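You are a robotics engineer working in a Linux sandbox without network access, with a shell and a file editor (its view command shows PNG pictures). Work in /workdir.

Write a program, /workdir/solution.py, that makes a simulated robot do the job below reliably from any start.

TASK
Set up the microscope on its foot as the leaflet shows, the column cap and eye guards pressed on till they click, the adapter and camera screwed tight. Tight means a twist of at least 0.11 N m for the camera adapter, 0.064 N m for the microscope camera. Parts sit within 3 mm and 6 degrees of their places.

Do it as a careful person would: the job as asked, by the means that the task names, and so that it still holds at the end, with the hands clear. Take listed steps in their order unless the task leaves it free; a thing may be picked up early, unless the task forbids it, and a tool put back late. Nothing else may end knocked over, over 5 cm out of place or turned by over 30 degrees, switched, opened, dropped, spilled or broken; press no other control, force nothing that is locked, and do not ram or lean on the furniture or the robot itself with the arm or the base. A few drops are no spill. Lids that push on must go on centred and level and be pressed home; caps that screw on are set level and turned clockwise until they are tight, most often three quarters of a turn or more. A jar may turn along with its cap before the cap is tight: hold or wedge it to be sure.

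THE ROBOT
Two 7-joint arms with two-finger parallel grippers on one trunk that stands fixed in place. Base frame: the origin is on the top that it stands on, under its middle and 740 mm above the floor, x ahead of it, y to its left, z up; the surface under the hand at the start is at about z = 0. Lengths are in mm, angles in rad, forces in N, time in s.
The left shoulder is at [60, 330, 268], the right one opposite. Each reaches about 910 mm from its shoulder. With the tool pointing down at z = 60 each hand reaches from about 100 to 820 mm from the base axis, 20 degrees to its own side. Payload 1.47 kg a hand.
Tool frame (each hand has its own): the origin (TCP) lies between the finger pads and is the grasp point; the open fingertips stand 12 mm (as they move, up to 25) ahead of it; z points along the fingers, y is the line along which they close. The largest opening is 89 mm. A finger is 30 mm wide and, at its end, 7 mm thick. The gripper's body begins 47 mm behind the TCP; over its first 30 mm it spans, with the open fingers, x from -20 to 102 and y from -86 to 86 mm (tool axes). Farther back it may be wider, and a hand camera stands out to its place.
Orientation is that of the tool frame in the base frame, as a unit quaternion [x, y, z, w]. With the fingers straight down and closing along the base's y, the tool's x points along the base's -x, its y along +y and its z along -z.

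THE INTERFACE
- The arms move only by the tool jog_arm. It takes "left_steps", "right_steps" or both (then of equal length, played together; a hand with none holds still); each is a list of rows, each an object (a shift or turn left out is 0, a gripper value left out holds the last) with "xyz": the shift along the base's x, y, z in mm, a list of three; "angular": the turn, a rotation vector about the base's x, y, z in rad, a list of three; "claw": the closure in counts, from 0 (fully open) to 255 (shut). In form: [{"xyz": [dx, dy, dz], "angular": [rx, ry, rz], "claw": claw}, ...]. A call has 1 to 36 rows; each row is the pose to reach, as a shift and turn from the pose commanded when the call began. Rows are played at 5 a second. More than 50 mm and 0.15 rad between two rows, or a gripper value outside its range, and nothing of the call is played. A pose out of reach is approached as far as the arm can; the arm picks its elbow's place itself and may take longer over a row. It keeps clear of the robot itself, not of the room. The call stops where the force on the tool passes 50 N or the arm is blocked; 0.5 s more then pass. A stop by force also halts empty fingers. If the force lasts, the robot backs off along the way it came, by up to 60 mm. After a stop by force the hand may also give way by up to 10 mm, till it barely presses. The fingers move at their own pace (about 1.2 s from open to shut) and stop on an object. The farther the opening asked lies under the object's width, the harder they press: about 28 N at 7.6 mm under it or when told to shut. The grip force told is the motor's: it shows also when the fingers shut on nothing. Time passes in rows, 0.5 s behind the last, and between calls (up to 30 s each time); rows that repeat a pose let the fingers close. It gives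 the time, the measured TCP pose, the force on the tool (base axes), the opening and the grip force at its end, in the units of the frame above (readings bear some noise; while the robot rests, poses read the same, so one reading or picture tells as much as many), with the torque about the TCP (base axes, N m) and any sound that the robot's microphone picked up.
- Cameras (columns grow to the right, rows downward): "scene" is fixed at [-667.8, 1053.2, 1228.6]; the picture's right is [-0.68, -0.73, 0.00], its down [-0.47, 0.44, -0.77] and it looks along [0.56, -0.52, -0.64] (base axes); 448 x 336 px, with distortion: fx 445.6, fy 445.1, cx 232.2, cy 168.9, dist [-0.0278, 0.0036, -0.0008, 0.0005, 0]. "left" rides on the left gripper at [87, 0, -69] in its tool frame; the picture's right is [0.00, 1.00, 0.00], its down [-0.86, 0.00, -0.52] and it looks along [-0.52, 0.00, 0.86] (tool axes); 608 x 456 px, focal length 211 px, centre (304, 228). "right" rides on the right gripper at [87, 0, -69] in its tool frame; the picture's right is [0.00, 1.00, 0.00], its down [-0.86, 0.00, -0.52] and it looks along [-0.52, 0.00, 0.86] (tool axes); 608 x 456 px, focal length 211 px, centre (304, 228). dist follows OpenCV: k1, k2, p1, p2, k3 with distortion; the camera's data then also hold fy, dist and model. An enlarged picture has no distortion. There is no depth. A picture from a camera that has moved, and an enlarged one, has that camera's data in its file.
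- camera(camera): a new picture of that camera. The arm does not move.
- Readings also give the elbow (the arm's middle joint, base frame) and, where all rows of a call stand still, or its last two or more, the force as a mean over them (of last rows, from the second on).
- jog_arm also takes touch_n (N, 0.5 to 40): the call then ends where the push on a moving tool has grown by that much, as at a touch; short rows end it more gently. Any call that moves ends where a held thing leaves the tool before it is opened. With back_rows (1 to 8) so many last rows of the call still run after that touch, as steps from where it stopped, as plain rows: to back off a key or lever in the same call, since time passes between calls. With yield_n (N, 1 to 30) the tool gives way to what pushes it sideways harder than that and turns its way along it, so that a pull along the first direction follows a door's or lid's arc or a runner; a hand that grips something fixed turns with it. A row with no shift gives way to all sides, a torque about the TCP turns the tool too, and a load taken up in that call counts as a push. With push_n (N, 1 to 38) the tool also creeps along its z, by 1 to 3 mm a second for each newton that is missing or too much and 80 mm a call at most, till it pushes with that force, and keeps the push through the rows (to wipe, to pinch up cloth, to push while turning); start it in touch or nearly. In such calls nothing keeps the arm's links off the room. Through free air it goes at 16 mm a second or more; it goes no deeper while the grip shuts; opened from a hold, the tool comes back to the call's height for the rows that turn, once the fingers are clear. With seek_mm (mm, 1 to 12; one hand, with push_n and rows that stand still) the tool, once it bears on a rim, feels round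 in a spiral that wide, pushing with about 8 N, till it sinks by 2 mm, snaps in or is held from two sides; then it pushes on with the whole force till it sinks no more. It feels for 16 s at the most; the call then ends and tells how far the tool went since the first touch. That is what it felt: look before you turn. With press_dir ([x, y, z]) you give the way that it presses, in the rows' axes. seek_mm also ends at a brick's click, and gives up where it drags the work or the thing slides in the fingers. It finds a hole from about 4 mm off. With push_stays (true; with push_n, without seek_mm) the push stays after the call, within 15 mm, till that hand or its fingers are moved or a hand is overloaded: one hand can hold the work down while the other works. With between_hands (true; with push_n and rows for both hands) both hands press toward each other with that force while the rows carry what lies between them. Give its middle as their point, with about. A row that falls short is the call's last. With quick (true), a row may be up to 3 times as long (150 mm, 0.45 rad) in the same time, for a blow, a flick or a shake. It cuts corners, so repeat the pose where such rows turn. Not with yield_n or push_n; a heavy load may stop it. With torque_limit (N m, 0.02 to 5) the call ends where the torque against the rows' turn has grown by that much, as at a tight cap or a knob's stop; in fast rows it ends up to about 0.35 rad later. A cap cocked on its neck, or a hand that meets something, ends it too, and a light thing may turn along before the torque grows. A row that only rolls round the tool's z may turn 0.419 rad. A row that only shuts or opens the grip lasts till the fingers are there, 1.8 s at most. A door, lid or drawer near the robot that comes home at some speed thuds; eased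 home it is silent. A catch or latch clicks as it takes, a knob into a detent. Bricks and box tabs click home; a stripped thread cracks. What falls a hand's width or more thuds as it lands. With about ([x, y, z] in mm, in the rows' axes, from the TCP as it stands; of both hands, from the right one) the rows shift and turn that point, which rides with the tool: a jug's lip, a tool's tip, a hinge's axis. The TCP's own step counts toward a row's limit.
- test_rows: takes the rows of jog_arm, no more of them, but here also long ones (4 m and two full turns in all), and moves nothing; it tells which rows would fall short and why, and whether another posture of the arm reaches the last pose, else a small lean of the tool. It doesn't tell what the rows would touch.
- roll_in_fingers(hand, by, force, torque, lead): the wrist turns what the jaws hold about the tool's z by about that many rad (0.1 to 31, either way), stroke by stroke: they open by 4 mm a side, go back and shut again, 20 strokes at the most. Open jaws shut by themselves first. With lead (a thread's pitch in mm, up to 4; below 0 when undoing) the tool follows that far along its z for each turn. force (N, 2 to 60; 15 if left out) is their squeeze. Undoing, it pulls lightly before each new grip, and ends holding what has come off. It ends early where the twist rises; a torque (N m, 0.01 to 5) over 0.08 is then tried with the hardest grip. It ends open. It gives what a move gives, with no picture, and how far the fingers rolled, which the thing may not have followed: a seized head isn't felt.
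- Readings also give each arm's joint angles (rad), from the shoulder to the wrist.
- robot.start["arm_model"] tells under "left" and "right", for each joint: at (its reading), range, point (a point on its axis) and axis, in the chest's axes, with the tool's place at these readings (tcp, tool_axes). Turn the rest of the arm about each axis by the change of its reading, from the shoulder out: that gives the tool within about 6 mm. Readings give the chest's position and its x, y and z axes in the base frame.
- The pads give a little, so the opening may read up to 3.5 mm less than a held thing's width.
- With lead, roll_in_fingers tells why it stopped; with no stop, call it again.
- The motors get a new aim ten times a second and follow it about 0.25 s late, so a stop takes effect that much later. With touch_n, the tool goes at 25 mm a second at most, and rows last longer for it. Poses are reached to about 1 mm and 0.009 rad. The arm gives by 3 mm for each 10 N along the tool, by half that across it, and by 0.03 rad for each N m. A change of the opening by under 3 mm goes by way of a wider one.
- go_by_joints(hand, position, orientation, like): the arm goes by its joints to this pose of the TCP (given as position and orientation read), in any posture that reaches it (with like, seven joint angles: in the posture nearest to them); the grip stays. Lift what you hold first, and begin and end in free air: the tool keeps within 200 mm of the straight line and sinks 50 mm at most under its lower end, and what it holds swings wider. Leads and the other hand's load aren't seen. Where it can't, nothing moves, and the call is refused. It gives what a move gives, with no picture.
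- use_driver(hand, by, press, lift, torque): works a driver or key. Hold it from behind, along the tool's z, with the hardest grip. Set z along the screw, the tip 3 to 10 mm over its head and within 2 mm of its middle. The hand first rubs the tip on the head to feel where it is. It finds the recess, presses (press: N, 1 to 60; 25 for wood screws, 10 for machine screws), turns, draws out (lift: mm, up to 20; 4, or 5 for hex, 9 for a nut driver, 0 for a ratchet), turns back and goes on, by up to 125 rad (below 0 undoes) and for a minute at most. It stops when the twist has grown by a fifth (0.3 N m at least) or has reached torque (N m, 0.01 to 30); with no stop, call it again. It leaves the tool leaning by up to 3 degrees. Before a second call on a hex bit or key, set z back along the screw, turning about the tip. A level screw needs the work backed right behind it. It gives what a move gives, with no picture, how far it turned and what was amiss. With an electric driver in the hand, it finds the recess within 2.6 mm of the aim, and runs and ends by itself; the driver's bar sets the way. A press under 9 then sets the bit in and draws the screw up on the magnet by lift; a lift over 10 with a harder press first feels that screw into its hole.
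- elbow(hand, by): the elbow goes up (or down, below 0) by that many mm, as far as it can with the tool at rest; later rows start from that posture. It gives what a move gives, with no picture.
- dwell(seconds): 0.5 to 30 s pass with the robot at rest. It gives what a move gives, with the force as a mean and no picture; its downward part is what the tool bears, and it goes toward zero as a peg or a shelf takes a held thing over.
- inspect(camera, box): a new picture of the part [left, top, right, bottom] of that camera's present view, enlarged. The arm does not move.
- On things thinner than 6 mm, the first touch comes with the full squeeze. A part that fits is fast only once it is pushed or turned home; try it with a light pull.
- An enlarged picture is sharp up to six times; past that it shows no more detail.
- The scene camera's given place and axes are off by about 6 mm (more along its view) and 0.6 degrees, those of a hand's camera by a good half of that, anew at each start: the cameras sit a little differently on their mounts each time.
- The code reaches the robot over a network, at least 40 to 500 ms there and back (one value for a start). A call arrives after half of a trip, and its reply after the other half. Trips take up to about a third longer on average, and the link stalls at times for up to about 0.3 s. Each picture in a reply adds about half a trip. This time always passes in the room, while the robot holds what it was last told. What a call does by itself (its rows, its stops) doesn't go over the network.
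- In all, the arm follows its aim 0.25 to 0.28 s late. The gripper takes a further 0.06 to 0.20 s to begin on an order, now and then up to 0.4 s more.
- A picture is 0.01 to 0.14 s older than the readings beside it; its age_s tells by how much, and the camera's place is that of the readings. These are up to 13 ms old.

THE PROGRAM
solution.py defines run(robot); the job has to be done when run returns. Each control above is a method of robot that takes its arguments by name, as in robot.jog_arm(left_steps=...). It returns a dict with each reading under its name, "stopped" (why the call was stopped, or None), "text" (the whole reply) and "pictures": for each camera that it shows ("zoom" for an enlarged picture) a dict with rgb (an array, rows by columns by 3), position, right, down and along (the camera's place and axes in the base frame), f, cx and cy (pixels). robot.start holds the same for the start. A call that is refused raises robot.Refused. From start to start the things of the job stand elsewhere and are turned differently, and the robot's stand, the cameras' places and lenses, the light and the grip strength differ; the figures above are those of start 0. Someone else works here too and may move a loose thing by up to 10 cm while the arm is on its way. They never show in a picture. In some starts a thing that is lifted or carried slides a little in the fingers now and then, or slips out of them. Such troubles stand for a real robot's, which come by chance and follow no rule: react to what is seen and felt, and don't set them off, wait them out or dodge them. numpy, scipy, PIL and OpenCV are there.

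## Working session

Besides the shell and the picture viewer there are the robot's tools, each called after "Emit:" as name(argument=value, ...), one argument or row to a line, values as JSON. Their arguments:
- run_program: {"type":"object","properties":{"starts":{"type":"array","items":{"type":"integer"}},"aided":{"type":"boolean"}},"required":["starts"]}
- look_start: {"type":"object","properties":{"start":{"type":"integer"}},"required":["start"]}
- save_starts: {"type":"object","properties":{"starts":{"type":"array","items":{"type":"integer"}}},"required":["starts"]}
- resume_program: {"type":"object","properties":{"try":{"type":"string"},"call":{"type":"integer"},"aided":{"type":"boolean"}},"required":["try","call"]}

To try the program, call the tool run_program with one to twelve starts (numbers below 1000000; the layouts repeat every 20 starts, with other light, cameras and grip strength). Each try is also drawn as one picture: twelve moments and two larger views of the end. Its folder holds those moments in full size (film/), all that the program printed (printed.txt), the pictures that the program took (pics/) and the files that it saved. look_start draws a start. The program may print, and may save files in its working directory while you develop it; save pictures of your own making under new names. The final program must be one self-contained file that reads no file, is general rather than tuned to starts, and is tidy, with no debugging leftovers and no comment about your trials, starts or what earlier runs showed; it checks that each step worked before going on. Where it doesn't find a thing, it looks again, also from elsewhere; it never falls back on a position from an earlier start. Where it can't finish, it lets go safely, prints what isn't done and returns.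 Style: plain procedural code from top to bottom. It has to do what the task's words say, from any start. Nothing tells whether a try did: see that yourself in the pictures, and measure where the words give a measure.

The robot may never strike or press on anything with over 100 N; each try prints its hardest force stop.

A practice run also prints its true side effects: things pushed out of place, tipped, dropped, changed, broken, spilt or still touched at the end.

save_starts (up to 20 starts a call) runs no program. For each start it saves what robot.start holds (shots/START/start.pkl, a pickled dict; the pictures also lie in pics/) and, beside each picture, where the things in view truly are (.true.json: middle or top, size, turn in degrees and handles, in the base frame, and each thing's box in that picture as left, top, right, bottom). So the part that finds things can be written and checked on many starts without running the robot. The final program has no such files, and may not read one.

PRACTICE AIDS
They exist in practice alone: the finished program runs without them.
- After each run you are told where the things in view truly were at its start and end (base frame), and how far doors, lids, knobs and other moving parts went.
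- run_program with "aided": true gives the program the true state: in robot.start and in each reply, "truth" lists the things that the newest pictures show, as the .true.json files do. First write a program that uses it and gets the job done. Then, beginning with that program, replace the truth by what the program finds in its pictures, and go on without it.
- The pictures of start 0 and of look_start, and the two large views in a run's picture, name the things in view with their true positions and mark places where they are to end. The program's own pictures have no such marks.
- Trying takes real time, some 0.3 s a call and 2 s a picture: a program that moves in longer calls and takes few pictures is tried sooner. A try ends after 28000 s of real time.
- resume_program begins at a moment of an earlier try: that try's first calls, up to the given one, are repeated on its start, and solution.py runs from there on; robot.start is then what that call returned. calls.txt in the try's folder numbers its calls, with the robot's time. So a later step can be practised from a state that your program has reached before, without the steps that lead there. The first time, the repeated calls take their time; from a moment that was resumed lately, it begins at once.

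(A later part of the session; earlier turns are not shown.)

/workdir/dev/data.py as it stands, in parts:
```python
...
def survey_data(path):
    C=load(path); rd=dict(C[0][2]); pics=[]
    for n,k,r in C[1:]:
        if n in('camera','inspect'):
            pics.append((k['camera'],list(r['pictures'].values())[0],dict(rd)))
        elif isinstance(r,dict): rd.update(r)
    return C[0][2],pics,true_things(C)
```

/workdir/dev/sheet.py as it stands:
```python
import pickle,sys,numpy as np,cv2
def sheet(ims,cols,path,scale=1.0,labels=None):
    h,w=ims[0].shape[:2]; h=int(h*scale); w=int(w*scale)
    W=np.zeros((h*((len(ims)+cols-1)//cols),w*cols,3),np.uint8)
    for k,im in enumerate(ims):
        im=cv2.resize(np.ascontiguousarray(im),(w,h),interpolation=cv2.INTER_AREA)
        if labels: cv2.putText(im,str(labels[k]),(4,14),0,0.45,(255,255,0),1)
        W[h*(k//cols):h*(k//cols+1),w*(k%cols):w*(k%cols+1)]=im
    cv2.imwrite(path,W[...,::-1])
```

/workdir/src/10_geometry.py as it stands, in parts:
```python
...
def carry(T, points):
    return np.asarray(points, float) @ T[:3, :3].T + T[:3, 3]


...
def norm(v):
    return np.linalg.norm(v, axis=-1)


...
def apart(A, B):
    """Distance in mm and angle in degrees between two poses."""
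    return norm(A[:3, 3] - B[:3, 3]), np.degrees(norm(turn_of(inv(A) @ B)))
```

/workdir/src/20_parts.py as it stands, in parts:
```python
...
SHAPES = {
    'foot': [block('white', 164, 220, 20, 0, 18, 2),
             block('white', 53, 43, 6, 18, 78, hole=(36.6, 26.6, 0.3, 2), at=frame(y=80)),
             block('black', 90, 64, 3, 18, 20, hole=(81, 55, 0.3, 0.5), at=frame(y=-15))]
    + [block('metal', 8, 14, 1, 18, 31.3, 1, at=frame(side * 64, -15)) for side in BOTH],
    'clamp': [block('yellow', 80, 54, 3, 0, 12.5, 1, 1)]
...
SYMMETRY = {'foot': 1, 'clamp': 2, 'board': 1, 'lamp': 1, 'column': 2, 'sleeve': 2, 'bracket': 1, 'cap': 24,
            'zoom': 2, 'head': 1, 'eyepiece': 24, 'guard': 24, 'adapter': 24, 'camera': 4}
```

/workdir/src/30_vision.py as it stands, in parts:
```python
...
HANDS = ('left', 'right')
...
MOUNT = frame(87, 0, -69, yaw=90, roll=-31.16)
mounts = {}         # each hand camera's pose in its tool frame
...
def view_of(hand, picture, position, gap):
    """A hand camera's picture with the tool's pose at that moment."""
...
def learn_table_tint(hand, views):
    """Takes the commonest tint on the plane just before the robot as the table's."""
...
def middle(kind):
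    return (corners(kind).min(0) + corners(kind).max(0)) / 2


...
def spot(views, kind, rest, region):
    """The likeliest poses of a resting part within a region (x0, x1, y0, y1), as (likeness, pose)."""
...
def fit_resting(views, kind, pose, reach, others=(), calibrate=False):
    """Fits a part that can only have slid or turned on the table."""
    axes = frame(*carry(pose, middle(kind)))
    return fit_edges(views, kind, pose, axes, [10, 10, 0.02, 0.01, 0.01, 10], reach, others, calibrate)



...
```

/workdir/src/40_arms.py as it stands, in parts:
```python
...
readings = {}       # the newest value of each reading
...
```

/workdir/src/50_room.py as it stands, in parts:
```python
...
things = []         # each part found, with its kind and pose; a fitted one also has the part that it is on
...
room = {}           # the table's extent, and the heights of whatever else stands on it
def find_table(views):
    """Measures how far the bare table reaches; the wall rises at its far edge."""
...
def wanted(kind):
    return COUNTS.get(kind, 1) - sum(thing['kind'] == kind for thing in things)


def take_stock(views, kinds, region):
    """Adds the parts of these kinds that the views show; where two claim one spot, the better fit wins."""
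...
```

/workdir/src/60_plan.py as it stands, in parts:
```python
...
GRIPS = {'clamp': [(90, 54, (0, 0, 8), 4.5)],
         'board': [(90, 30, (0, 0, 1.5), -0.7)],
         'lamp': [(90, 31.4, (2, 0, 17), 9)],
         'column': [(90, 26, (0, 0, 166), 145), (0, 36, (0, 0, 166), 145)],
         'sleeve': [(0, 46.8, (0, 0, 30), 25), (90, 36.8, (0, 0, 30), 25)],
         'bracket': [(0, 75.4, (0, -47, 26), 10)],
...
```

```bash
cd /workdir && cat src/30_vision.py
```

```text
# ------------------------------------------------------------------ pictures

HANDS = ('left', 'right')
SEEN = 0.55         # the share of a part's outline that has to be found in a picture
MOUNT = frame(87, 0, -69, yaw=90, roll=-31.16)
mounts = {}         # each hand camera's pose in its tool frame
table_tints = {}    # the table's tint in each hand camera
templates = {}      # colour samples of the parts, by kind, rest and direction of view

# Brightness, blueness and greenness, as logarithms relative to the table.
COLOURS = {'table': ((-0.25, 0.35), (-0.06, 0.05), (-0.04, 0.04)),
           'light': ((-0.2, 2), (0.09, 0.35), (-0.12, 0.02)),
           'grey': ((-0.75, 2), (-0.07, 0.35), (-0.12, 0.04)),
           'dull': ((-0.85, -0.15), (-0.07, 0.14), (-0.07, 0.04)),
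           'black': ((-9, -0.52), (-0.4, 0.4), (-0.15, 0.15)),
           'blue': ((-9, 2), (0.38, 9), (-9, 0.04)),
           'green': ((-9, 0.2), (0.12, 9), (0.04, 9)),
           'yellow': ((-0.9, 2), (-9, -0.25), (0.06, 9))}
# The colour that each shade shows on top and on the side.
LOOKS = {'white': ('light', 'grey'), 'metal': ('light', 'grey'), 'steel': ('light', 'dull'), 'lens': ('blue', 'black')}
SLABS = np.array([[np.cos(k * np.pi / 8), np.sin(k * np.pi / 8), 0] for k in range(8)] + [[0, 0, 1]])


def finger_tip(gap):
    """How far the fingertips stand ahead of the TCP."""
    return np.sqrt(54.7 ** 2 - (gap / 2 - 9.4) ** 2) - 30


@functools.cache
def arm_bases():
    """The arms' pedestals and the post between them."""
    pedestals = [disc('white', d, 0, z, at=frame(*shoulder(hand)[:2])) for hand in HANDS for d, z in ((126, 10), (95, 330))]
    return pedestals + [disc('black', 100, 0, 110, at=frame(-10)), rod('black', 60, (0, 0, 100), (-165, 0, 730))]


@functools.cache
def gripper_shape(gap):
    tip = finger_tip(gap)
    shape = [block('black', 48, 106, 8, -80, -42), block('black', 70, 106, 20, -260, -80),
             block('black', 26, 34, 1, -125, -80, at=frame(-47)), block('black', 38, 34, 1, -125, -62, at=frame(91))]
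    for side in BOTH:
        shape += [block('black', 32, 11, 1, tip - 42, tip, at=frame(y=side * (gap / 2 + 5.5))),
                  block('black', 22, 15, 1, tip - 50, tip - 10, at=frame(y=side * (gap / 2 + 9))),
                  block('black', 24, 26, 1, 0, 52, at=frame(0, side * (gap / 2 + 4), tip - 44, roll=-side * 141))]
    return shape


def view_of(hand, picture, position, gap):
    """A hand camera's picture with the tool's pose at that moment."""
    axes = np.column_stack([picture['right'], picture['down'], picture['along']])
    tool = frame(*position)
    tool[:3, :3] = Rotation.from_matrix(axes).as_matrix() @ MOUNT[:3, :3].T
    return {'hand': hand, 'tool': tool, 'gripper': gripper_shape(round(gap)), 'f': picture['f'],
            'centre': np.array([picture['cx'], picture['cy']]) - 0.5,
            'image': cv2.GaussianBlur(picture['rgb'].astype(np.float32), (0, 0), 0.7)}


def camera_pose(view):
    return view['tool'] @ mounts[view['hand']]


def project(view, points):
    """Pixels and depths of points in the base frame."""
    local = carry(inv(camera_pose(view)), points)
    depth = np.maximum(local[..., 2], 1)
    return local[..., :2] / depth[..., None] * view['f'] + view['centre'], depth


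def rays(view, stride=1):
    """For each pixel, the point 1 mm ahead of the camera that it shows."""
    rows, columns = view['image'].shape[:2]
    pixels = np.stack(np.meshgrid(np.arange(0, columns, stride), np.arange(0, rows, stride)), -1)
    return carry(camera_pose(view), np.insert((pixels - view['centre']) / view['f'], 2, 1, -1))


def span(eye, points, w, d, r, z0, z1):
    """Where rays from the eye to points enter and leave a prism, as shares of their length."""
    half = np.append(np.abs(SLABS[:8, :2]) @ [w / 2 - r, d / 2 - r] + r, (z1 - z0) / 2)
    start = SLABS @ (eye - [0, 0, (z0 + z1) / 2])
    along = (points - eye) @ SLABS.T + 1e-9
    one, other = (-half - start) / along, (half - start) / along
    return np.minimum(one, other).max(-1), np.maximum(one, other).min(-1)


def strikes(shape, eye, points, grow=0.):
    """For each block and each ray from the eye to a point, at what share of the ray they meet."""
    shares = []
    for solid in shape:
        start, ends = carry(solid['into'], eye), carry(solid['into'], points)
        w, d, r, z0, z1 = solid['size']
        near, far = span(start, ends, w + 2 * grow, d + 2 * grow, r, z0 - grow, z1 + grow)
        if solid['hole']:
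            hw, hd, hr, _ = solid['hole']
            enters, leaves = span(start, ends, hw - 2 * grow, hd - 2 * grow, hr - max(grow, 0), z0 - 9, z1 + 9)
            near = np.where(enters <= near, np.maximum(near, leaves), near)
        shares.append(np.where((near < far) & (near > 0), near, np.inf))
    return np.array(shares)


def tints(view):
    red, green, blue = np.moveaxis(np.log(view['image'] + 4), 2, 0)
    return np.stack([red, blue - red, green - (red + blue) / 2], -1)


def learn_table_tint(hand, views):
    """Takes the commonest tint on the plane just before the robot as the table's."""
    samples = []
    for view in views:
        eye, ahead = camera_pose(view)[:3, 3], rays(view, 4)[:65]
        x = eye[0] + (ahead[..., 0] - eye[0]) * eye[2] / (eye[2] - ahead[..., 2])
        samples.append(tints(view)[::4, ::4][:65][(x > 50) & (x < 450)])
    samples = np.concatenate(samples)
    counts, edges = np.histogram(samples[:, 1], np.arange(-1, 1, 0.04))
    table_tints[hand] = np.median(samples[np.abs(samples[:, 1] - edges[counts.argmax()] - 0.02) < 0.05], 0)


def colours(view):
    """How well each pixel fits each colour, from 0 to 1; 'open' is where the robot hides nothing."""
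    if 'colours' not in view:
        tint = tints(view) - table_tints[view['hand']].astype(np.float32)
        plain = tint[::4, ::4][(np.abs(tint[::4, ::4]) < [0.5, 0.04, 0.03]).all(-1)]
        if len(plain) > 500:
            tint -= np.percentile(plain, [60, 50, 50], 0).diagonal()
        fits = {}
        for name, ranges in COLOURS.items():
            low, high = np.float32(ranges).T
            fits[name] = np.clip(np.minimum(tint - low, high - tint) / np.float32([0.2, 0.04, 0.03]) + 0.5, 0, 1).prod(-1)
        fits['grey'] *= 1 - 0.8 * fits['table']
        fits['dull'] *= 1 - 0.8 * fits['table']
        ahead, camera = rays(view, 4), camera_pose(view)
        shares = np.vstack([strikes(view['gripper'], mounts[view['hand']][:3, 3], carry(inv(view['tool']), ahead), 2),
                            strikes(arm_bases(), camera[:3, 3], ahead)])
        fits['open'] = cv2.resize(np.float32(np.isinf(shares).all(0)), tint.shape[1::-1])
        view['colours'] = fits
    return view['colours']


def sample(plane, pixels, outside=0.):
    """A picture's values at pixels, which are given as rows by columns by 2."""
    pixels = pixels.astype(np.float32)
    return np.concatenate([cv2.remap(plane, pixels[k:k + 30000], None, cv2.INTER_LINEAR, borderValue=outside)
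                           for k in range(0, len(pixels), 30000)])


# ------------------------------------------------------------------ finding parts by their colours

@functools.cache
def corners(kind):
    return np.concatenate([solid['hull'] for solid in SHAPES[kind]])


@functools.cache
def middle(kind):
    return (corners(kind).min(0) + corners(kind).max(0)) / 2


@functools.cache
def radius(kind):
    return norm(corners(kind) - middle(kind)).max()


@functools.cache
def rests(kind):
    """The poses in which a part can lie on a level surface, upright first."""
    sizes = np.array([solid['size'] for solid in SHAPES[kind]])
    centre = np.average([solid['hull'].mean(0) for solid in SHAPES[kind]], 0,
                        sizes[:, 0] * sizes[:, 1] * (sizes[:, 4] - sizes[:, 3]))
    faces = ConvexHull(corners(kind) - centre).equations
    turns = np.array([frame(yaw=yaw)[:3, :3] for yaw in np.arange(0, 360, 360 / SYMMETRY[kind])])
    poses = [np.eye(4)]
    for face in faces[np.argsort(-faces[:, 3])]:
        down, height = face[:3], -face[3]
        stable = (faces @ np.append(down * height, 1)).max() < 1e-3
        if stable and all((turns @ down @ -pose[2, :3]).max() < 0.95 for pose in poses):
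            pose = np.eye(4)
            pose[:3, :3] = Rotation.align_vectors([[0, 0, -1]], [down])[0].as_matrix()
            poses.append(shifted(pose, [0, 0, -carry(pose, corners(kind))[:, 2].min()]))
    return poses


def own_colours(kind):
    return {name for solid in SHAPES[kind] for name in LOOKS.get(solid['shade'], [solid['shade']])}


def template(kind, rest, bearing, slope):
    """Points on and just round a resting part as seen from one direction, with the colour due at each."""
    key = kind, rest.round(2).tobytes(), bearing, slope
    if key not in templates:
        shape, size = SHAPES[kind], radius(kind) + 6
        towards = inv(rest) @ frame(*carry(rest, middle(kind)), yaw=bearing, pitch=slope)
        eye = carry(towards, [0, 0, 350])
        chance = np.random.default_rng(0)
        ends = carry(towards, chance.uniform(-size, size, (1500, 3)) * [1, 1, 0])
        shares = strikes(shape, eye, ends)
        grown = strikes(shape, eye, ends, 2.5 + size / 12).min(0)
        around_it = np.isfinite(grown) & np.isinf(strikes(shape, eye, ends, 1.5).min(0))
        hit = np.isfinite(shares.min(0))
        points = eye + (ends - eye) * np.where(hit, shares.min(0), np.minimum(grown, 2))[:, None]
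        on_top = distance_to(shape, points + rest[2, :3]) - distance_to(shape, points) > 0.6
        looks = np.array([LOOKS.get(solid['shade'], (solid['shade'],) * 2) for solid in shape])
        due = np.array([[list(COLOURS).index(name) for name in look] for look in looks])[shares.argmin(0), 1 - on_top]
        weights = hit / np.sqrt(np.bincount(due[hit], minlength=len(COLOURS))[due] + 5)
        weights = 0.65 * weights / weights.sum() + 0.35 * around_it / around_it.sum()
        order = np.argsort(due * hit, kind='stable')
        picks = order[np.searchsorted(np.cumsum(weights[order]), (np.arange(128) * 0.618 + 0.004) % 1)]
        templates[key] = carry(rest, points[picks]), (due * hit)[picks]
    return templates[key]


def likeness_in(view, kind, rest, places, samples):
    """The summed colour fit and the number of visible samples, for a resting part at each place (x, y, yaw)."""
    fits = colours(view)
    if kind not in view:
        own = np.max([fits[name] for name in own_colours(kind)], 0)
        planes = [np.maximum(fits['table'], 0.75 * (1 - own))] + [fits[name] for name in COLOURS][1:]
        view[kind] = np.pad(np.uint8(255 * fits['open'] * (planes + [own * 0 + 1])), ((0, 0), (1, 1), (1, 1)))
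    planes = view[kind]
    sight = camera_pose(view)[:3, 3] - np.insert(places[:, :2], 2, carry(rest, middle(kind))[2], 1)
    bearings = np.round((np.degrees(np.arctan2(sight[:, 1], sight[:, 0])) - places[:, 2]) / 20).astype(int) % 18
    slopes = np.round(np.degrees(np.arccos(unit(sight)[:, 2])) / 15).astype(int)
    bins, which = np.unique(slopes * 18 + bearings * (slopes > 0), return_inverse=True)
    found = [template(kind, rest, 20 * (k % 18), 15 * (k // 18)) for k in bins]
    points, due = (np.array([entry[k][:samples] for entry in found])[which] for k in (0, 1))
    flat = (points[..., 0] + 1j * points[..., 1]) * np.exp(1j * np.radians(places[:, 2:]))
    pixels, _ = project(view, np.stack([flat.real + places[:, :1], flat.imag + places[:, 1:2], points[..., 2]], -1))
    u, v = np.moveaxis(np.clip(pixels + 1.5, 0, np.array(planes.shape[:0:-1]) - 1).astype(int), -1, 0)
    return planes[due, v, u].mean(1) / 255, planes[-1, v, u].mean(1) / 255


def sharpness(view, points):
    """The weight of a view for points: high when they are near, 0 when they are out of the picture."""
    pixels, depth = project(view, points)
    inside = (np.abs(pixels - [304, 228]) < [340, 260]).all(-1)
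    return inside * (depth < 700) * np.minimum(view['f'] / depth, 1) ** 2


def likeness(views, kind, rest, places, samples=128):
    """How well the colours fit a part that rests at each of these places (x, y, yaw), from 0 to 1."""
    total, weight = np.full(len(places), 0.005), np.full(len(places), 0.02)
    for view in views:
        share = sharpness(view, np.insert(places[:, :2], 2, carry(rest, middle(kind))[2], 1))
        seen = share > 0
        if seen.any():
            fit, visible = likeness_in(view, kind, rest, places[seen], samples)
            total[seen] += share[seen] * fit * visible
            weight[seen] += share[seen] * visible ** 2
    return total / weight


def coverage(views, names, points):
    """How far points show one of these colours, as a mean over the views that see them."""
    total, weight = 0, 0.02
    for view in views:
        fits, pixels, share = colours(view), project(view, points)[0], sharpness(view, points)
        total = total + share * sample(np.max([fits[name] for name in names], 0) * fits['open'], pixels)
        weight = weight + share * sample(fits['open'], pixels)
    return total / weight


def spot(views, kind, rest, region):
    """The likeliest poses of a resting part within a region (x0, x1, y0, y1), as (likeness, pose)."""
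    size = radius(kind)
    pace = 1.5 + size / 14
    rest = shifted(rest, -carry(rest, middle(kind)) * [1, 1, 0])
    cells = np.stack(np.meshgrid(np.arange(*region[:2], pace), np.arange(*region[2:], pace)), -1)
    centres = np.insert(cells, 2, carry(rest, middle(kind))[2], -1)
    own = coverage(views, own_colours(kind), centres)
    bare = cv2.blur(coverage(views, ['table'], centres * [1, 1, 0]), (int(2.6 * size / pace) | 1,) * 2)
    cells = cells[(cv2.blur(own, (9, 9)) > 0.4) & (bare > 0.08)]
    yaws = np.arange(0, 360 / SYMMETRY[kind] if rest[2, 2] > 0.99 else 360, 15)
    places = np.column_stack([np.repeat(cells, len(yaws), 0), np.tile(yaws, len(cells))])
    for samples, keep in ((10, 5000), (40, 600), (128, 600)):
        scores = [likeness(views, kind, rest, part, samples) for part in np.array_split(places, len(places) // 20000 + 1)]
        places = places[np.argsort(-np.concatenate(scores))[:keep]]
    steps = np.array(list(itertools.product((0, -1, 1), repeat=3))) * [pace, pace, 12 * (len(yaws) > 1)]
    spots = []
    while len(places) and len(spots) < 8:
        best = places[0]
        places = places[norm(places[:, :2] - best[:2]) > 0.6 * size]
        for share in (0.6, 0.4, 0.2):
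            scores = likeness(views, kind, rest, best + share * steps)
            best = best + share * steps[scores.argmax()]
        spots.append((scores.max(), frame(best[0], best[1], 0, best[2]) @ rest))
    return sorted(spots, key=lambda entry: -entry[0])


# ------------------------------------------------------------------ measuring parts by their edges

def visible_edges(view, kind, pose, others):
    """Points and tangents, in the part's frame, of the outlines and creases that a view should show."""
    shape = SHAPES[kind]
    eye = carry(inv(pose), camera_pose(view)[:3, 3])
    points, tangents, owners, rims = [], [], [], []
    for k, solid in enumerate(shape):
        one, other = solid['facets']
        front = [((eye - solid['points']) * facet).sum(1) > 0 for facet in (one, other)]
        keep = (front[0] != front[1]) | front[0] & ((one * other).sum(1) < 0.85)
        points.append(solid['points'][keep])
        tangents.append(solid['tangents'][keep])
        owners.append(np.where(solid['in hole'][keep], -1, k))
        rims.append((front[0] != front[1])[keep])
    points, tangents, owners, rims = map(np.concatenate, (points, tangents, owners, rims))
    hidden = ((strikes(shape, eye, points, -0.2) < 0.999) & (np.arange(len(shape))[:, None] != owners)).any(0)
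    blockers = [(SHAPES[name], place, -0.3) for name, place in others] + [(view['gripper'], view['tool'], 0.5)]
    for blocker, place, grow in blockers:
        into = inv(place) @ pose
        hidden |= (strikes(blocker, carry(into, eye), carry(into, points), grow) < 0.999).any(0)
    hidden |= (np.abs(project(view, carry(pose, points))[0] - [304, 228]) > [298, 222]).any(1)
    return points[~hidden], tangents[~hidden], rims[~hidden]


def edges_in_picture(view, pose, points, tangents):
    """Pixels, depths and normals of a part's edge points."""
    pixels, depth = project(view, carry(pose, points))
    return pixels, depth, unit(project(view, carry(pose, points + 0.1 * tangents))[0] - pixels)[:, ::-1] * [-1, 1]


def nearest_edges(view, pixels, normals, reach):
    """How far along its normal the picture's edge lies from each pixel, and how distinct it is."""
    steps = np.arange(-int(reach) - 3, int(reach) + 4)
    tangents = normals[:, ::-1] * [-1, 1]
    profile = sum(sample(view['image'], (pixels + side * tangents)[:, None] + normals[:, None] * steps[:, None])
                  for side in (-1.5, 0, 1.5)) / 3
    slope = norm(profile[:, 2:] - profile[:, :-2])
    contrast = (slope / (profile[:, 1:-1].mean(2) + 40))[:, 1:-1]
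    peaks = (slope[:, 1:-1] >= slope[:, :-2]) & (slope[:, 1:-1] > slope[:, 2:]) & (contrast > 0.035)
    merit = peaks * np.sqrt(contrast) * np.exp(-1.2 * (steps[2:-2] / reach) ** 2)
    row, k = np.arange(len(pixels)), merit.argmax(1)
    before, at, after = slope[row, k], slope[row, k + 1], slope[row, k + 2]
    offsets = steps[2:-2][k] + np.clip((before - after) / np.minimum(2 * (before - 2 * at + after), -1e-6), -1, 1)
    return offsets, (merit[row, k] > 0) * np.minimum(contrast[row, k] / 0.25, 1)


def fit_edges(views, kind, pose, axes, spread, reach, others=(), calibrate=False):
    """Moves a part's pose till its edges lie on those in the views; gives it and the share of outline found.

    spread is how far the part may be off along and about the given axes, in mm and degrees.
    With calibrate, the places of the cameras on their mounts are fitted too.
    """
    mount_spread = np.array([3, 3, 3, 0.5, 0.5, 0.5]) * (1 if calibrate else 1e-6)
    spread = np.concatenate([spread, mount_spread, mount_spread]) * np.tile(np.repeat([1, np.pi / 180], 3), 3)
    state, start, mounted, found = np.zeros(18), pose, dict(mounts), []
    for step_reach in np.append(np.geomspace(reach, 0.8, 7), [0.7, 0.6]):
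        normal, pull, found = np.diag(spread ** -2.), -state / spread ** 2, []
        for view in views:
            points, tangents, rims = visible_edges(view, kind, pose, others)
            if len(points) < 8:
                continue
            pixels, depth, normals = edges_in_picture(view, pose, points, tangents)
            points, camera = carry(pose, points), camera_pose(view)
            scale = view['f'] / np.median(depth)
            offsets, weights = nearest_edges(view, pixels, normals, max(step_reach * scale, 1.5))
            found.append(((weights > 0.2) * np.exp(-(offsets / (0.9 + 0.3 * scale)) ** 2))[rims])
            weights = 0.3 * weights / (1 + (offsets / max(0.4 * step_reach * scale, 0.6)) ** 2) / (0.3 + 0.15 * scale) ** 2
            local = carry(inv(camera), points)
            rate = np.column_stack([normals, -(normals * local[:, :2]).sum(1) / depth]) * view['f'] / depth[:, None]
            along_axes = rate @ camera[:3, :3].T @ axes[:3, :3]
            jacobian = np.zeros((len(points), 18))
            jacobian[:, :6] = np.hstack([along_axes, np.cross(carry(inv(axes), points) - state[:3], along_axes)])
            first = 6 + 6 * HANDS.index(view['hand'])
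            jacobian[:, first:first + 6] = -np.hstack([rate, np.cross(local, rate)])
            normal += jacobian.T @ (jacobian * weights[:, None])
            pull += jacobian.T @ (weights * offsets)
        state += spread * np.linalg.solve(normal * np.outer(spread, spread), pull * spread)
        pose = axes @ nudge(state[:6]) @ inv(axes) @ start
        if calibrate:
            mounts.update({hand: mounted[hand] @ nudge(state[6 + 6 * k:]) for k, hand in enumerate(HANDS)})
    found = np.concatenate(found + [np.zeros(3)])
    return pose, found.mean()


def fit_resting(views, kind, pose, reach, others=(), calibrate=False):
    """Fits a part that can only have slid or turned on the table."""
    axes = frame(*carry(pose, middle(kind)))
    return fit_edges(views, kind, pose, axes, [10, 10, 0.02, 0.01, 0.01, 10], reach, others, calibrate)



def edge_strengths(view):
    """For each of eight directions, how distinct an edge runs across it at each pixel."""
    if 'edges' not in view:
        image = view['image']
        down, right = np.gradient(image, axis=(0, 1)) / (image.mean(2, keepdims=True) + 40)
        across = np.array([norm(right * x + down * y) for x, y, _ in np.float32(SLABS[:8])])
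        view['edges'] = np.clip((across - np.roll(across, 4, 0)) / 0.06, 0, 1)
    return view['edges']


def hunt_edges(view, kind, pose, axes, spread, others=()):
    """Like fit_edges, for a part that may be off by more than its edges lie apart: tries many poses first."""
    points, tangents, rims = visible_edges(view, kind, pose, others)
    if len(points) < 8:
        return pose, 0.
    chance, weights = np.random.default_rng(0), 1. + 2 * rims
    picks = chance.choice(len(points), 150, p=weights / weights.sum())
    _, depth, normals = edges_in_picture(view, pose, points[picks], tangents[picks])
    directions = np.round(np.arctan2(normals[:, 1], normals[:, 0]) * 8 / np.pi).astype(int) % 8
    points = carry(inv(axes) @ pose, points[picks])
    limits = np.multiply(spread, np.repeat([1, np.pi / 180], 3))
    steps = chance.normal(size=(6000, 6)) * limits
    for slack in (1.2, 0.7, 0.4):
        size = int(slack * view['f'] / np.median(depth)) * 2 + 1
        planes = np.array([np.pad(cv2.blur(cv2.dilate(plane, np.ones((size, size))), (size, size)), 1)
                           for plane in edge_strengths(view)])
        tried = points @ Rotation.from_rotvec(steps[:, 3:]).as_matrix().swapaxes(1, 2) + steps[:, None, :3]
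        u, v = np.moveaxis(np.clip(project(view, carry(axes, tried))[0] + 1.5, 0, [609, 457]).astype(int), -1, 0)
        best = steps[np.argsort(0.004 * norm(steps / limits) ** 2 - planes[directions, v, u].mean(1))[:100]]
        jitter = np.minimum(limits / 3, slack * np.repeat([1, 1 / radius(kind)], 3))
        steps = np.vstack([best, best.repeat(30, 0) + chance.normal(size=(3000, 6)) * jitter])
    starts = [np.zeros(6)]
    for step in best:
        if len(starts) < 5 and norm((step - starts) / jitter).min() > 4:
            starts.append(step)
    fits = [fit_edges([view], kind, axes @ nudge(step) @ inv(axes) @ pose, axes, np.divide(spread, 2), 1.5, others)
            for step in starts]
    return fits[np.argmax([fit[1] - 0.004 * norm(step / limits) ** 2 for fit, step in zip(fits, starts)])]
```

```bash
cd /workdir && ls runs | tail -8 && ls runs/017_start18 && sed -n '/STEP 15/,$p' runs/017_start18/log.txt | cut -c1-260 | head -90
```

```text
015_start10
015_start13
015_start14
015_start17
015_start18
015_start4
016_start18
017_start18
calls.pkl
calls.txt
film
film.png
log.txt
pics
printed.txt
solution.py
state_0.pkl
state_109.pkl
state_20.pkl
state_41.pkl
41 t693 STEP 15 adapter
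41 t693 PLAN adapter 3.2 right [-0.0, 2.6, 30.5][-90.0, 30.0, -180.0] (adapter [610.0, -10.0, 0.0][-150.0, 0.0, 0.0])
43 t714 travel right [170.7, -272.8, 105.5][27.1, 30.0, -180.0] True None [0.6, -1.45, -0.64] [0.4, -0.57, 0.07, 2.92, 0.03, 1.32, -0.04]
44 t714 seen adapter [172.9, -272.3, 0.0][114.5, -0.0, 0.0] 0.76 (0.65 2.55)
46 t721 gripped [-0.62, 0.19, -0.46] 31.3 27.8 [0.0, 0.6, 0.8]
49 t730 travel right [611.6, -12.6, 65.1][120.1, 29.9, -179.8] True None [-2.0, 2.99, -0.69] [0.57, 0.84, 0.18, 1.34, -0.71, 1.18, -1.05]
51 t731   held adapter [1.4, 0.2, -1.7][0.0, -1.2, 0.0] 0.88
52 t736 set down adapter [610.9, -11.3, 1.0][-150.1, -0.2, 0.1] stopped in row 13 (right hand): the force on the tool changed by as much as was asked; the commanded pose now lies on the row's line, as far along as the tool got
54 t739 PLAN adapter 0.14 right [-0.0, -0.0, 36.3][-90.0, 0.0, 180.0] None
55 t742 travel right [610.0, -10.0, 111.3][120.0, 0.0, -180.0] True None [0.2, 0.9, 1.2] [0.24, 0.72, 0.41, 1.4, -0.3, 1.08, -1.4]
56 t742 seen adapter [611.3, -12.5, -0.0][-145.0, 0.0, -0.0] 0.79 (2.81 4.98)
59 t751 gripped [0.27, 0.28, 0.43] 31.8 28.1 [0.8, -0.1, 0.0]
62 t758 travel right [379.5, 7.2, 288.5][177.3, 1.4, 179.8] True None [-1.32, 1.74, 1.32] [0.17, -0.08, 0.63, 1.94, 0.03, 1.24, -2.3]
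64 t759   held adapter [1.9, 0.2, -2.1][0.1, -1.3, -0.0] 0.9
64 t759   measured zoom [-0.0, 0.0, 0.0][0.0, 0.0, 0.0] 0.0
64 t759   measured head [-0.1, -0.6, 0.7][0.2, 0.3, -0.4] 0.88
67 t764 aligned [-0.01, -0.19, 10.56] [-0.61, 0.46, -1.31] [0.0, -0.03, -0.03] 31.8 
68 t767 touch [-0.58, -0.77, 5.05] [0.3, -0.07, 1.0] [0.04, -0.07, 0.03] 31.8 stopped in row 8 (right hand): the force on the tool changed by as much as was asked; the commanded pose now lies on the row's line, as far along as the tool got
69 t769 push [-1.01, -0.72, 4.94] [2.02, -2.1, 8.25] [-0.02, -0.2, -0.07] 31.8 
71 t778 turned [378.0, 7.2, 271.8][-1.5, -2.3, -179.9] [-0.1, 0.03, 0.0] [2.4, -0.9, 5.3] (2.27 -3.84) 
77 t797 turned [378.7, 8.2, 271.3][0.2, -1.9, 180.0] [-0.09, 0.13, 0.01] [-5.0, -0.4, 6.0] (2.27 -3.84) 
83 t817 turned [377.5, 8.3, 271.0][1.5, -2.6, 179.7] [0.04, 0.07, -0.02] [-2.2, 0.3, 3.6] (2.27 -3.84) 
89 t837 turned [377.6, 8.6, 270.7][3.0, -3.1, 179.7] [0.04, 0.11, 0.02] [-0.7, -0.6, 5.1] (2.27 -3.84) 
95 t856 turned [377.7, 7.7, 269.0][4.4, -2.7, 179.6] [-0.04, 0.07, 0.02] [0.3, 0.0, 4.9] (2.27 -3.66) 
101 t875 turned [377.6, 7.4, 267.9][5.6, -2.9, 179.6] [-0.15, -0.04, 0.15] [0.5, -2.0, 4.7] (2.27 -3.66) 
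106 t886 turned [380.4, 8.0, 268.2][-178.0, 1.1, -179.8] [0.09, -0.04, -0.06] [-0.6, 0.9, 1.4] (5.41 -0.7) stopped in row 3 (right hand): the torque grew by the amount asked; the commanded pose is now the measured one
106 t886 RELEASE [379.9, 8.0, 233.5][-88.0, -0.2, 2.2] 31.5 stopped in row 3 (right hand): the torque grew by the amount asked; the commanded pose is now the measured one
109 t889   measured zoom [-0.0, 0.0, 0.0][0.0, 0.0, 0.0] 0.0
109 t889   measured head [0.3, -0.7, -0.0][1.2, -0.3, 0.1] 0.93
109 t889   seated adapter [0.0, -0.9, 1.8][1.7, -0.1, 0.1] 0.88
109 t889 STEP 16 camera
109 t889 PLAN camera 0.61 right [-0.0, -0.0, 39.0][-90.0, 0.0, 180.0] None
112 t904 travel right [304.3, -392.2, 114.0][-38.6, -0.0, -180.0] True None [1.1, 0.26, -0.98] [-0.46, -0.63, 0.25, 2.94, 0.2, 0.83, 0.28]
113 t904 seen camera [304.2, -392.2, -0.0][51.8, -0.0, -0.0] 0.82 (0.12 0.38)
116 t912 gripped [-0.32, 0.05, -0.28] 46.0 27.3 [-0.4, -0.9, 0.9]
119 t921 travel right [377.3, 7.4, 320.1][90.7, -0.1, 179.2] True None [2.26, -1.57, -0.39] [0.19, -0.08, 0.6, 1.86, 0.04, 1.34, -0.81]
121 t922   held camera [0.8, 0.0, -0.0][0.7, -0.1, 0.1] 0.79
121 t922   measured head [-0.1, 0.2, -0.0][-0.2, -0.0, 0.2] 0.9
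121 t922   measured adapter [-1.1, 1.0, 0.7][0.4, 0.2, -0.1] 0.78
123 t927 aligned [-0.37, 0.32, 8.23] [1.09, -0.92, 0.02] [0.0, -0.04, -0.04] 46.0 
124 t929 touch [0.75, -0.11, -0.05] [0.43, -0.32, 3.51] [0.15, -0.01, -0.04] 46.0 
126 t938 turned [378.0, 9.7, 304.0][-87.1, -0.5, -179.0] [-0.13, 0.06, 0.02] [-1.9, -1.2, 4.2] (0.7 -5.24) 
132 t957 turned [377.7, 9.9, 303.9][-86.2, -0.1, -178.9] [0.02, 0.04, -0.01] [-1.4, 1.5, 4.1] (0.7 -5.24) 
138 t977 turned [377.8, 9.6, 303.0][-85.2, -0.1, -178.6] [-0.08, 0.02, 0.01] [0.3, -1.0, 4.0] (0.7 -5.24) 
144 t996 turned [377.6, 9.7, 300.8][-83.8, -0.2, -178.6] [-0.3, 0.28, 0.01] [-0.6, 0.6, 5.1] (0.7 -5.24) 
150 t1016 turned [377.6, 8.9, 300.5][-82.9, -0.4, -178.6] [-0.06, 0.41, -0.02] [-0.8, 2.2, 3.2] (0.7 -5.24) 
156 t1036 turned [378.6, 9.1, 299.7][-81.9, -0.2, -179.0] [-0.07, 0.14, 0.1] [-0.8, 0.6, 5.7] (0.7 -5.24) 
161 t1047 turned [378.3, 7.8, 299.5][95.1, -0.4, 179.0] [0.03, 0.04, -0.08] [0.0, 0.4, -0.4] (3.84 -2.09) stopped in row 2 (right hand): the torque grew by the amount asked; the commanded pose is now the measured one
161 t1047 RELEASE [378.8, 9.1, 260.8][-175.7, 1.0, -0.3] 45.8 stopped in row 2 (right hand): the torque grew by the amount asked; the commanded pose is now the measured one
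164 t1050   measured head [-0.1, -0.2, 0.1][-0.6, -0.0, 0.2] 0.91
164 t1050   measured adapter [0.1, -0.1, 0.0][0.0, -0.0, -0.0] 0.85
164 t1050   seated camera [0.1, 0.3, -2.4][4.3, -0.7, -1.0] 0.92
164 t1050 PLAN camera 0.09 right [-0.0, -0.0, 39.0][-90.0, 0.0, 180.0] None
165 t1056 travel right [377.2, 7.5, 352.4][94.5, -1.0, 179.4] True None [-0.01, 0.15, -0.5] [0.38, -0.07, 0.41, 1.76, 0.03, 1.43, -0.86]
167 t1060 gripped [0.07, -0.31, 0.79] 46.3 27.5 [-0.5, 0.1, 0.0]
169 t1064 travel right [377.3, 8.2, 322.1][89.9, -0.2, 178.5] True None [0.52, 0.63, -1.24] [0.39, -0.07, 0.42, 1.85, 0.02, 1.34, -0.77]
171 t1065   held camera [0.3, -0.1, 0.0][0.5, -1.2, -0.4] 0.82
171 t1065   measured head [4.2, -1.8, 1.0][-3.4, -0.1, 0.6] 0.5
171 t1065   measured adapter [0.4, 0.6, 0.1][-0.0, -0.0, -0.0] 0.52
172 t1074 travel right [350.4, -280.4, 74.8][135.2, -1.2, -179.8] False stopped in row 20 (right hand): the force on the tool passed its limit at 50 N (the readings are from after the stop); the commanded pose is now the measured one [9.32, 0.61, 21.78] [0.32,
175 t1087 travel right [620.0, 10.6, 74.8][-89.8, -1.2, -179.8] False None [3.98, 2.24, 18.48] [0.43, 0.8, 0.19, 1.28, -0.18, 1.07, 2.22]
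177 t1093 untangled right [241.3, -619.7, 399.9][-89.8, 0.1, 179.9] [-0.98, -0.43, -0.02, 1.96, -0.01, 1.61, 0.57]
179 t1102 travel right [620.0, 10.6, 74.8][-89.8, -1.2, -179.8] False None [2.58, 1.54, 16.78] [0.17, 0.88, 0.6, 1.27, -0.52, 1.14, 2.39]
181 t1110 travel right [469.6, 229.6, 74.8][45.2, -1.2, -179.8] True None [1.01, 2.28, 4.98] [0.51, 1.14, 0.9, 1.01, -0.85, 1.29, 0.48]
183 t1110   held camera [2.7, 0.3, -10.7][0.1, -12.0, 0.3] 0.59
184 t1113 set down camera [468.5, 228.7, 46.3][135.0, 0.4, 9.1] stops so far: 1, the hardest at 50 N | stopped in row 2 (right hand): the force on the tool changed by as much as was asked; the commanded pose now lies on the row's line, as far along as the tool
186 t1117 Traceback (most recent call last):
  File "solution.py", line 1537, in run
    try: _run(_rec[0])
         ~~~~^^^^^^^^^
  File "solution.py", line 1496, in run
    while len(built) <= len(STEPS) and do_step(robot, STEPS[len(built) - 1]):
                                       ~~~~~~~^^^^^^^^^^^^^^^^^^^^^^^^^^^^^^
  File "solution.py", line 1546, in do_step
    ok = _do_step(robot, step)
  File "solution.py", line 1438, in do_step
    put_aside(robot, hand, thing)
    ~~~~~~~~~^^^^^^^^^^^^^^^^^^^^
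  File "solution.py", line 1307, in put_aside
    _, k = best_stance(hand, poses @ inv(thing['held']), thing['width'] + 10, np.array([0, 0, 40.]),
                                         ~~~~~^^^^^^^^
KeyError: 'held'

186 t1117 END real 822 cpu 47
```

```bash
cd /workdir && ls dev && cat dev/s2.py && cat dev/rec.py dev/pics.py dev/data.py
```

```text
base0.py
c1.py
c2.py
c3.py
c4.py
c5.py
c6.py
c7.py
c8.py
calib.py
cams0.pkl
data.py
e1.py
e2.py
e3.py
e3b.py
e4.py
e5.py
e6.py
geo.py
grid.py
hook.py
k1.py
layouts.pkl
mk.sh
models0.py
oldik.py
ov.py
pics.py
rec.py
replay_old.py
rp_015_start14.pkl
rp_015_start18.pkl
s1.py
s2.py
s3.py
s4.py
s5.py
s6.py
sheet.py
src_v1
state_18_268.pkl
t_reach.py
t_survey.py
x_guard.py
from data import *
import time
for d in sorted(glob.glob('runs/011*'))[int(sys.argv[1]):int(sys.argv[2])]:
    st,pics,tr=survey_data(d); readings.update(st); things.clear()
    V=[view_of(h,p,rd[h+'_position'],rd[h+'_finger_gap']) for h,p,rd in pics]
    for h in HANDS:
        mounts[h]=MOUNT; learn_table_tint(h,[v for v in V if v['hand']==h])
    t=time.time(); find_table(V); R=room['table']
    take_stock(V,['foot'],R); fit_resting(V,'foot',things[0]['pose'],6,calibrate=True)
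    take_stock(V,list(SHAPES)[1:],R); o=[]
    for th in things:
        kind,T=th['kind'],th['pose']
        e=[(norm(carry(T,middle(kind))-carry(U,middle(kind))),apart(T,U)[1]) for k,U in tr if k==kind]
        dist,ang=min(e) if e else (99,0); sy=360/SYMMETRY[kind]; ang=min(ang%sy,sy-ang%sy)
        o.append(kind[:3]+'%.2f/%.2f'%th['merit']+('' if dist<8 and ang<10 else '!(%d,%d;%d,%d)'%(*T[:2,3],dist,ang)))
    print(d[-2:],R,'%.0fs'%(time.time()-t),'MISSING',[k for k in SHAPES if wanted(k)],' '.join(o),flush=True)
import pickle,cv2,numpy as np
def load(path):
    out=[]; f=open(path+'/calls.pkl','rb')
    while True:
        try: n,k,r=pickle.load(f)
        except EOFError: break
        if isinstance(r,dict) and r.get('pictures'):
            for p in r['pictures'].values(): p['rgb']=cv2.imdecode(p['rgb'],1)
        out.append((n,k,r))
    return out
import sys; sys.path.insert(0,'/workdir/dev')
from rec import load
import numpy as np,cv2
C=load(sys.argv[1]); ims=[]
for a in sys.argv[2:]:
    p=list(C[int(a)][2]['pictures'].values())[0]; im=cv2.resize(p['rgb'],(608,456)); im=np.uint8(255*(im/255.)**0.7)[...,::-1].copy()
    cv2.putText(im,a,(5,20),0,0.7,(0,255,255),2); ims.append(im)
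n=3 if len(ims)>4 or len(ims)==3 else 2
while len(ims)%n: ims.append(0*ims[0])
cv2.imwrite('/workdir/v/a.png',np.vstack([np.hstack(ims[i:i+n]) for i in range(0,len(ims),n)]))
import sys,glob,pickle; sys.path.insert(0,'/workdir/dev')
from rec import load
from sheet import sheet
for f in sorted(glob.glob('/workdir/src/*.py')): exec(compile(open(f).read(),f,'exec'))
NAMES={'microscope foot':'foot','board clamp':'clamp','practice board':'board','spot lamp':'lamp','microscope column':'column','spacer sleeve':'sleeve','focus bracket':'bracket','column cap':'cap','zoom body':'zoom','prism head':'head','microscope eyepiece':'eyepiece','eye guard':'guard','camera adapter':'adapter','microscope camera':'camera'}
OFF={'lamp':(-7.5,0),'bracket':(0,53.7),'head':(0,4.9)}
def true_things(C):
    d={}
    for n,k,r in C:
        if isinstance(r,dict):
            for t in r.get('truth',[]):
                if t['name'] in NAMES:
                    kind=NAMES[t['name']]; c=t['centre']
                    if not any(kk==kind and np.hypot(cc[0]-c[0],cc[1]-c[1])<5 for kk,cc in d):
                        d[kind,tuple(c)]=frame(c[0],c[1],12 if kind=='board' else 0,t['yaw'])@frame(*OFF.get(kind,(0,0)))
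    return [(k[0],T) for k,T in d.items()]
def survey_data(path):
    C=load(path); rd=dict(C[0][2]); pics=[]
    for n,k,r in C[1:]:
        if n in('camera','inspect'):
            pics.append((k['camera'],list(r['pictures'].values())[0],dict(rd)))
        elif isinstance(r,dict): rd.update(r)
    return C[0][2],pics,true_things(C)
```

```bash
cd /workdir && cat > dev/s2.py <<'EOF'
from data import *
import time
for d in sorted(glob.glob('runs/011*'))[int(sys.argv[1]):int(sys.argv[2])]:
    st,pics,tr=survey_data(d); readings.update(st); things.clear()
    V=[view_of(h,p,rd[h+'_position'],rd[h+'_finger_gap']) for h,p,rd in pics]
    for h in HANDS:
        mounts[h]=MOUNT; learn_table_tint(h,[v for v in V if v['hand']==h])
    t=time.time(); find_table(V); R=room['table']
    sp=spot(V,'foot',np.eye(4),R); pose,s=fit_resting(V,'foot',sp[0][1],7,calibrate=True)
    things[:]=[{'kind':'foot','pose':pose,'on':None}]
    take_stock(V,list(GRIPS),R); o=[]
    for th in things:
        kind,T=th['kind'],th['pose']
        e=[(norm(carry(T,middle(kind))-carry(U,middle(kind))),apart(T,U)[1]) for k,U in tr if k==kind]
        dist,ang=min(e) if e else (99,0); sy=360/SYMMETRY[kind]; ang=min(ang%sy,sy-ang%sy)
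        o.append(kind[:3]+'%.2f'%fit_resting(V,kind,T,2)[1]+('' if dist<8 and ang<10 else '!(%d,%d;%d,%d)'%(*T[:2,3],dist,ang)))
    print(d[-2:],R,'%.0fs'%(time.time()-t),'MISSING',[k for k in SHAPES if wanted(k)],' '.join(o),flush=True)
EOF
ls -d runs/011* | wc -l; (python dev/s2.py 0 6 > /tmp/a.txt 2>&1 & python dev/s2.py 6 12 > /tmp/b.txt 2>&1; wait); cat /tmp/a.txt /tmp/b.txt
```

```text
10
20 [ -50  740 -435  995] 101s MISSING [] foo0.81 cap0.79 ada0.71 cla0.77 gua0.64 zoo0.76 eye0.69 bra0.72 lam0.72 sle0.66 lam0.69 gua0.62 hea0.71 cam0.72!(110,-25;99,0) eye0.65 boa0.62 col0.75
22 [-100  690 -800  995] 89s MISSING [] foo0.76 cam0.78 cap0.74 col0.80 zoo0.69 cla0.77 gua0.62 lam0.70 eye0.66 gua0.63 lam0.63 bra0.64 ada0.70 hea0.62 boa0.61 eye0.61 sle0.53
23 [ -60  740 -445  995] 83s MISSING [] foo0.73 cap0.79 col0.79 cla0.79 cam0.76!(489,-229;99,0) sle0.67 lam0.76 bra0.69 lam0.72 zoo0.68 gua0.64 gua0.65 hea0.61 eye0.63 ada0.63 eye0.61 boa0.62
24 [ -55  735 -745  995] 75s MISSING ['column', 'bracket', 'head', 'eyepiece'] foo0.53!(356,-139;10,1) sle0.44 zoo0.58!(144,-148;9,0) cam0.51!(542,-178;10,0) ada0.61!(164,-265;9,2) cla0.53 cap0.41 eye0.49!(443,-491;10,3) lam0.45!(123,179;8,3) gua0.42!(204,-358;9,4) gua0.40!(458,-279;11,0) lam0.41 boa0.44!(263,103;8,0)
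25 [ -50  740 -950  995] 83s MISSING [] foo0.74 cam0.79 cap0.79 ada0.80 gua0.70 cla0.78 sle0.65 eye0.67 gua0.67 eye0.70 col0.74 zoo0.73 lam0.68 bra0.65 boa0.67 hea0.64 lam0.38!(256,-572;540,143)
28 [ -50  740 -800  995] 82s MISSING [] foo0.76 zoo0.81 cla0.76 cam0.74!(165,-414;99,0) gua0.69 lam0.73 eye0.69 hea0.69 ada0.77 gua0.64 eye0.62 sle0.56 col0.55 bra0.59 cap0.44!(419,66;181,3) lam0.46 boa0.50
31 [ -50  740 -855  995] 105s MISSING [] foo0.74 cam0.77!(469,-335;99,0) cap0.77 cla0.77 zoo0.80 gua0.74 col0.67 gua0.69 bra0.67 sle0.63 hea0.65 ada0.68 eye0.65 eye0.69 lam0.50 lam0.56 boa0.49
33 [-100  690 -495  995] 85s MISSING [] foo0.77 cap0.92 cam0.85 eye0.73 lam0.80 cla0.79 sle0.72 zoo0.76 gua0.65 ada0.77 gua0.68 bra0.72 lam0.73 hea0.68 boa0.61 eye0.68 col0.46!(75,218;12,23)
35 [ -50  730 -850  995] 88s MISSING [] foo0.72 cap0.79 lam0.82 ada0.73 zoo0.78 gua0.69 lam0.77 cam0.77!(503,-560;99,0) gua0.63 hea0.72 eye0.74 sle0.59 eye0.75 bra0.67 boa0.65 cla0.70 col0.54!(634,14;5,18)
36 [-160  640 -900  995] 85s MISSING [] foo0.72 cap0.76 cam0.84 eye0.71 gua0.65 lam0.74 gua0.64 zoo0.76 cla0.76 hea0.69 sle0.66 lam0.67 bra0.67 ada0.73 eye0.51 boa0.62 col0.43!(449,-55;3,37)
```

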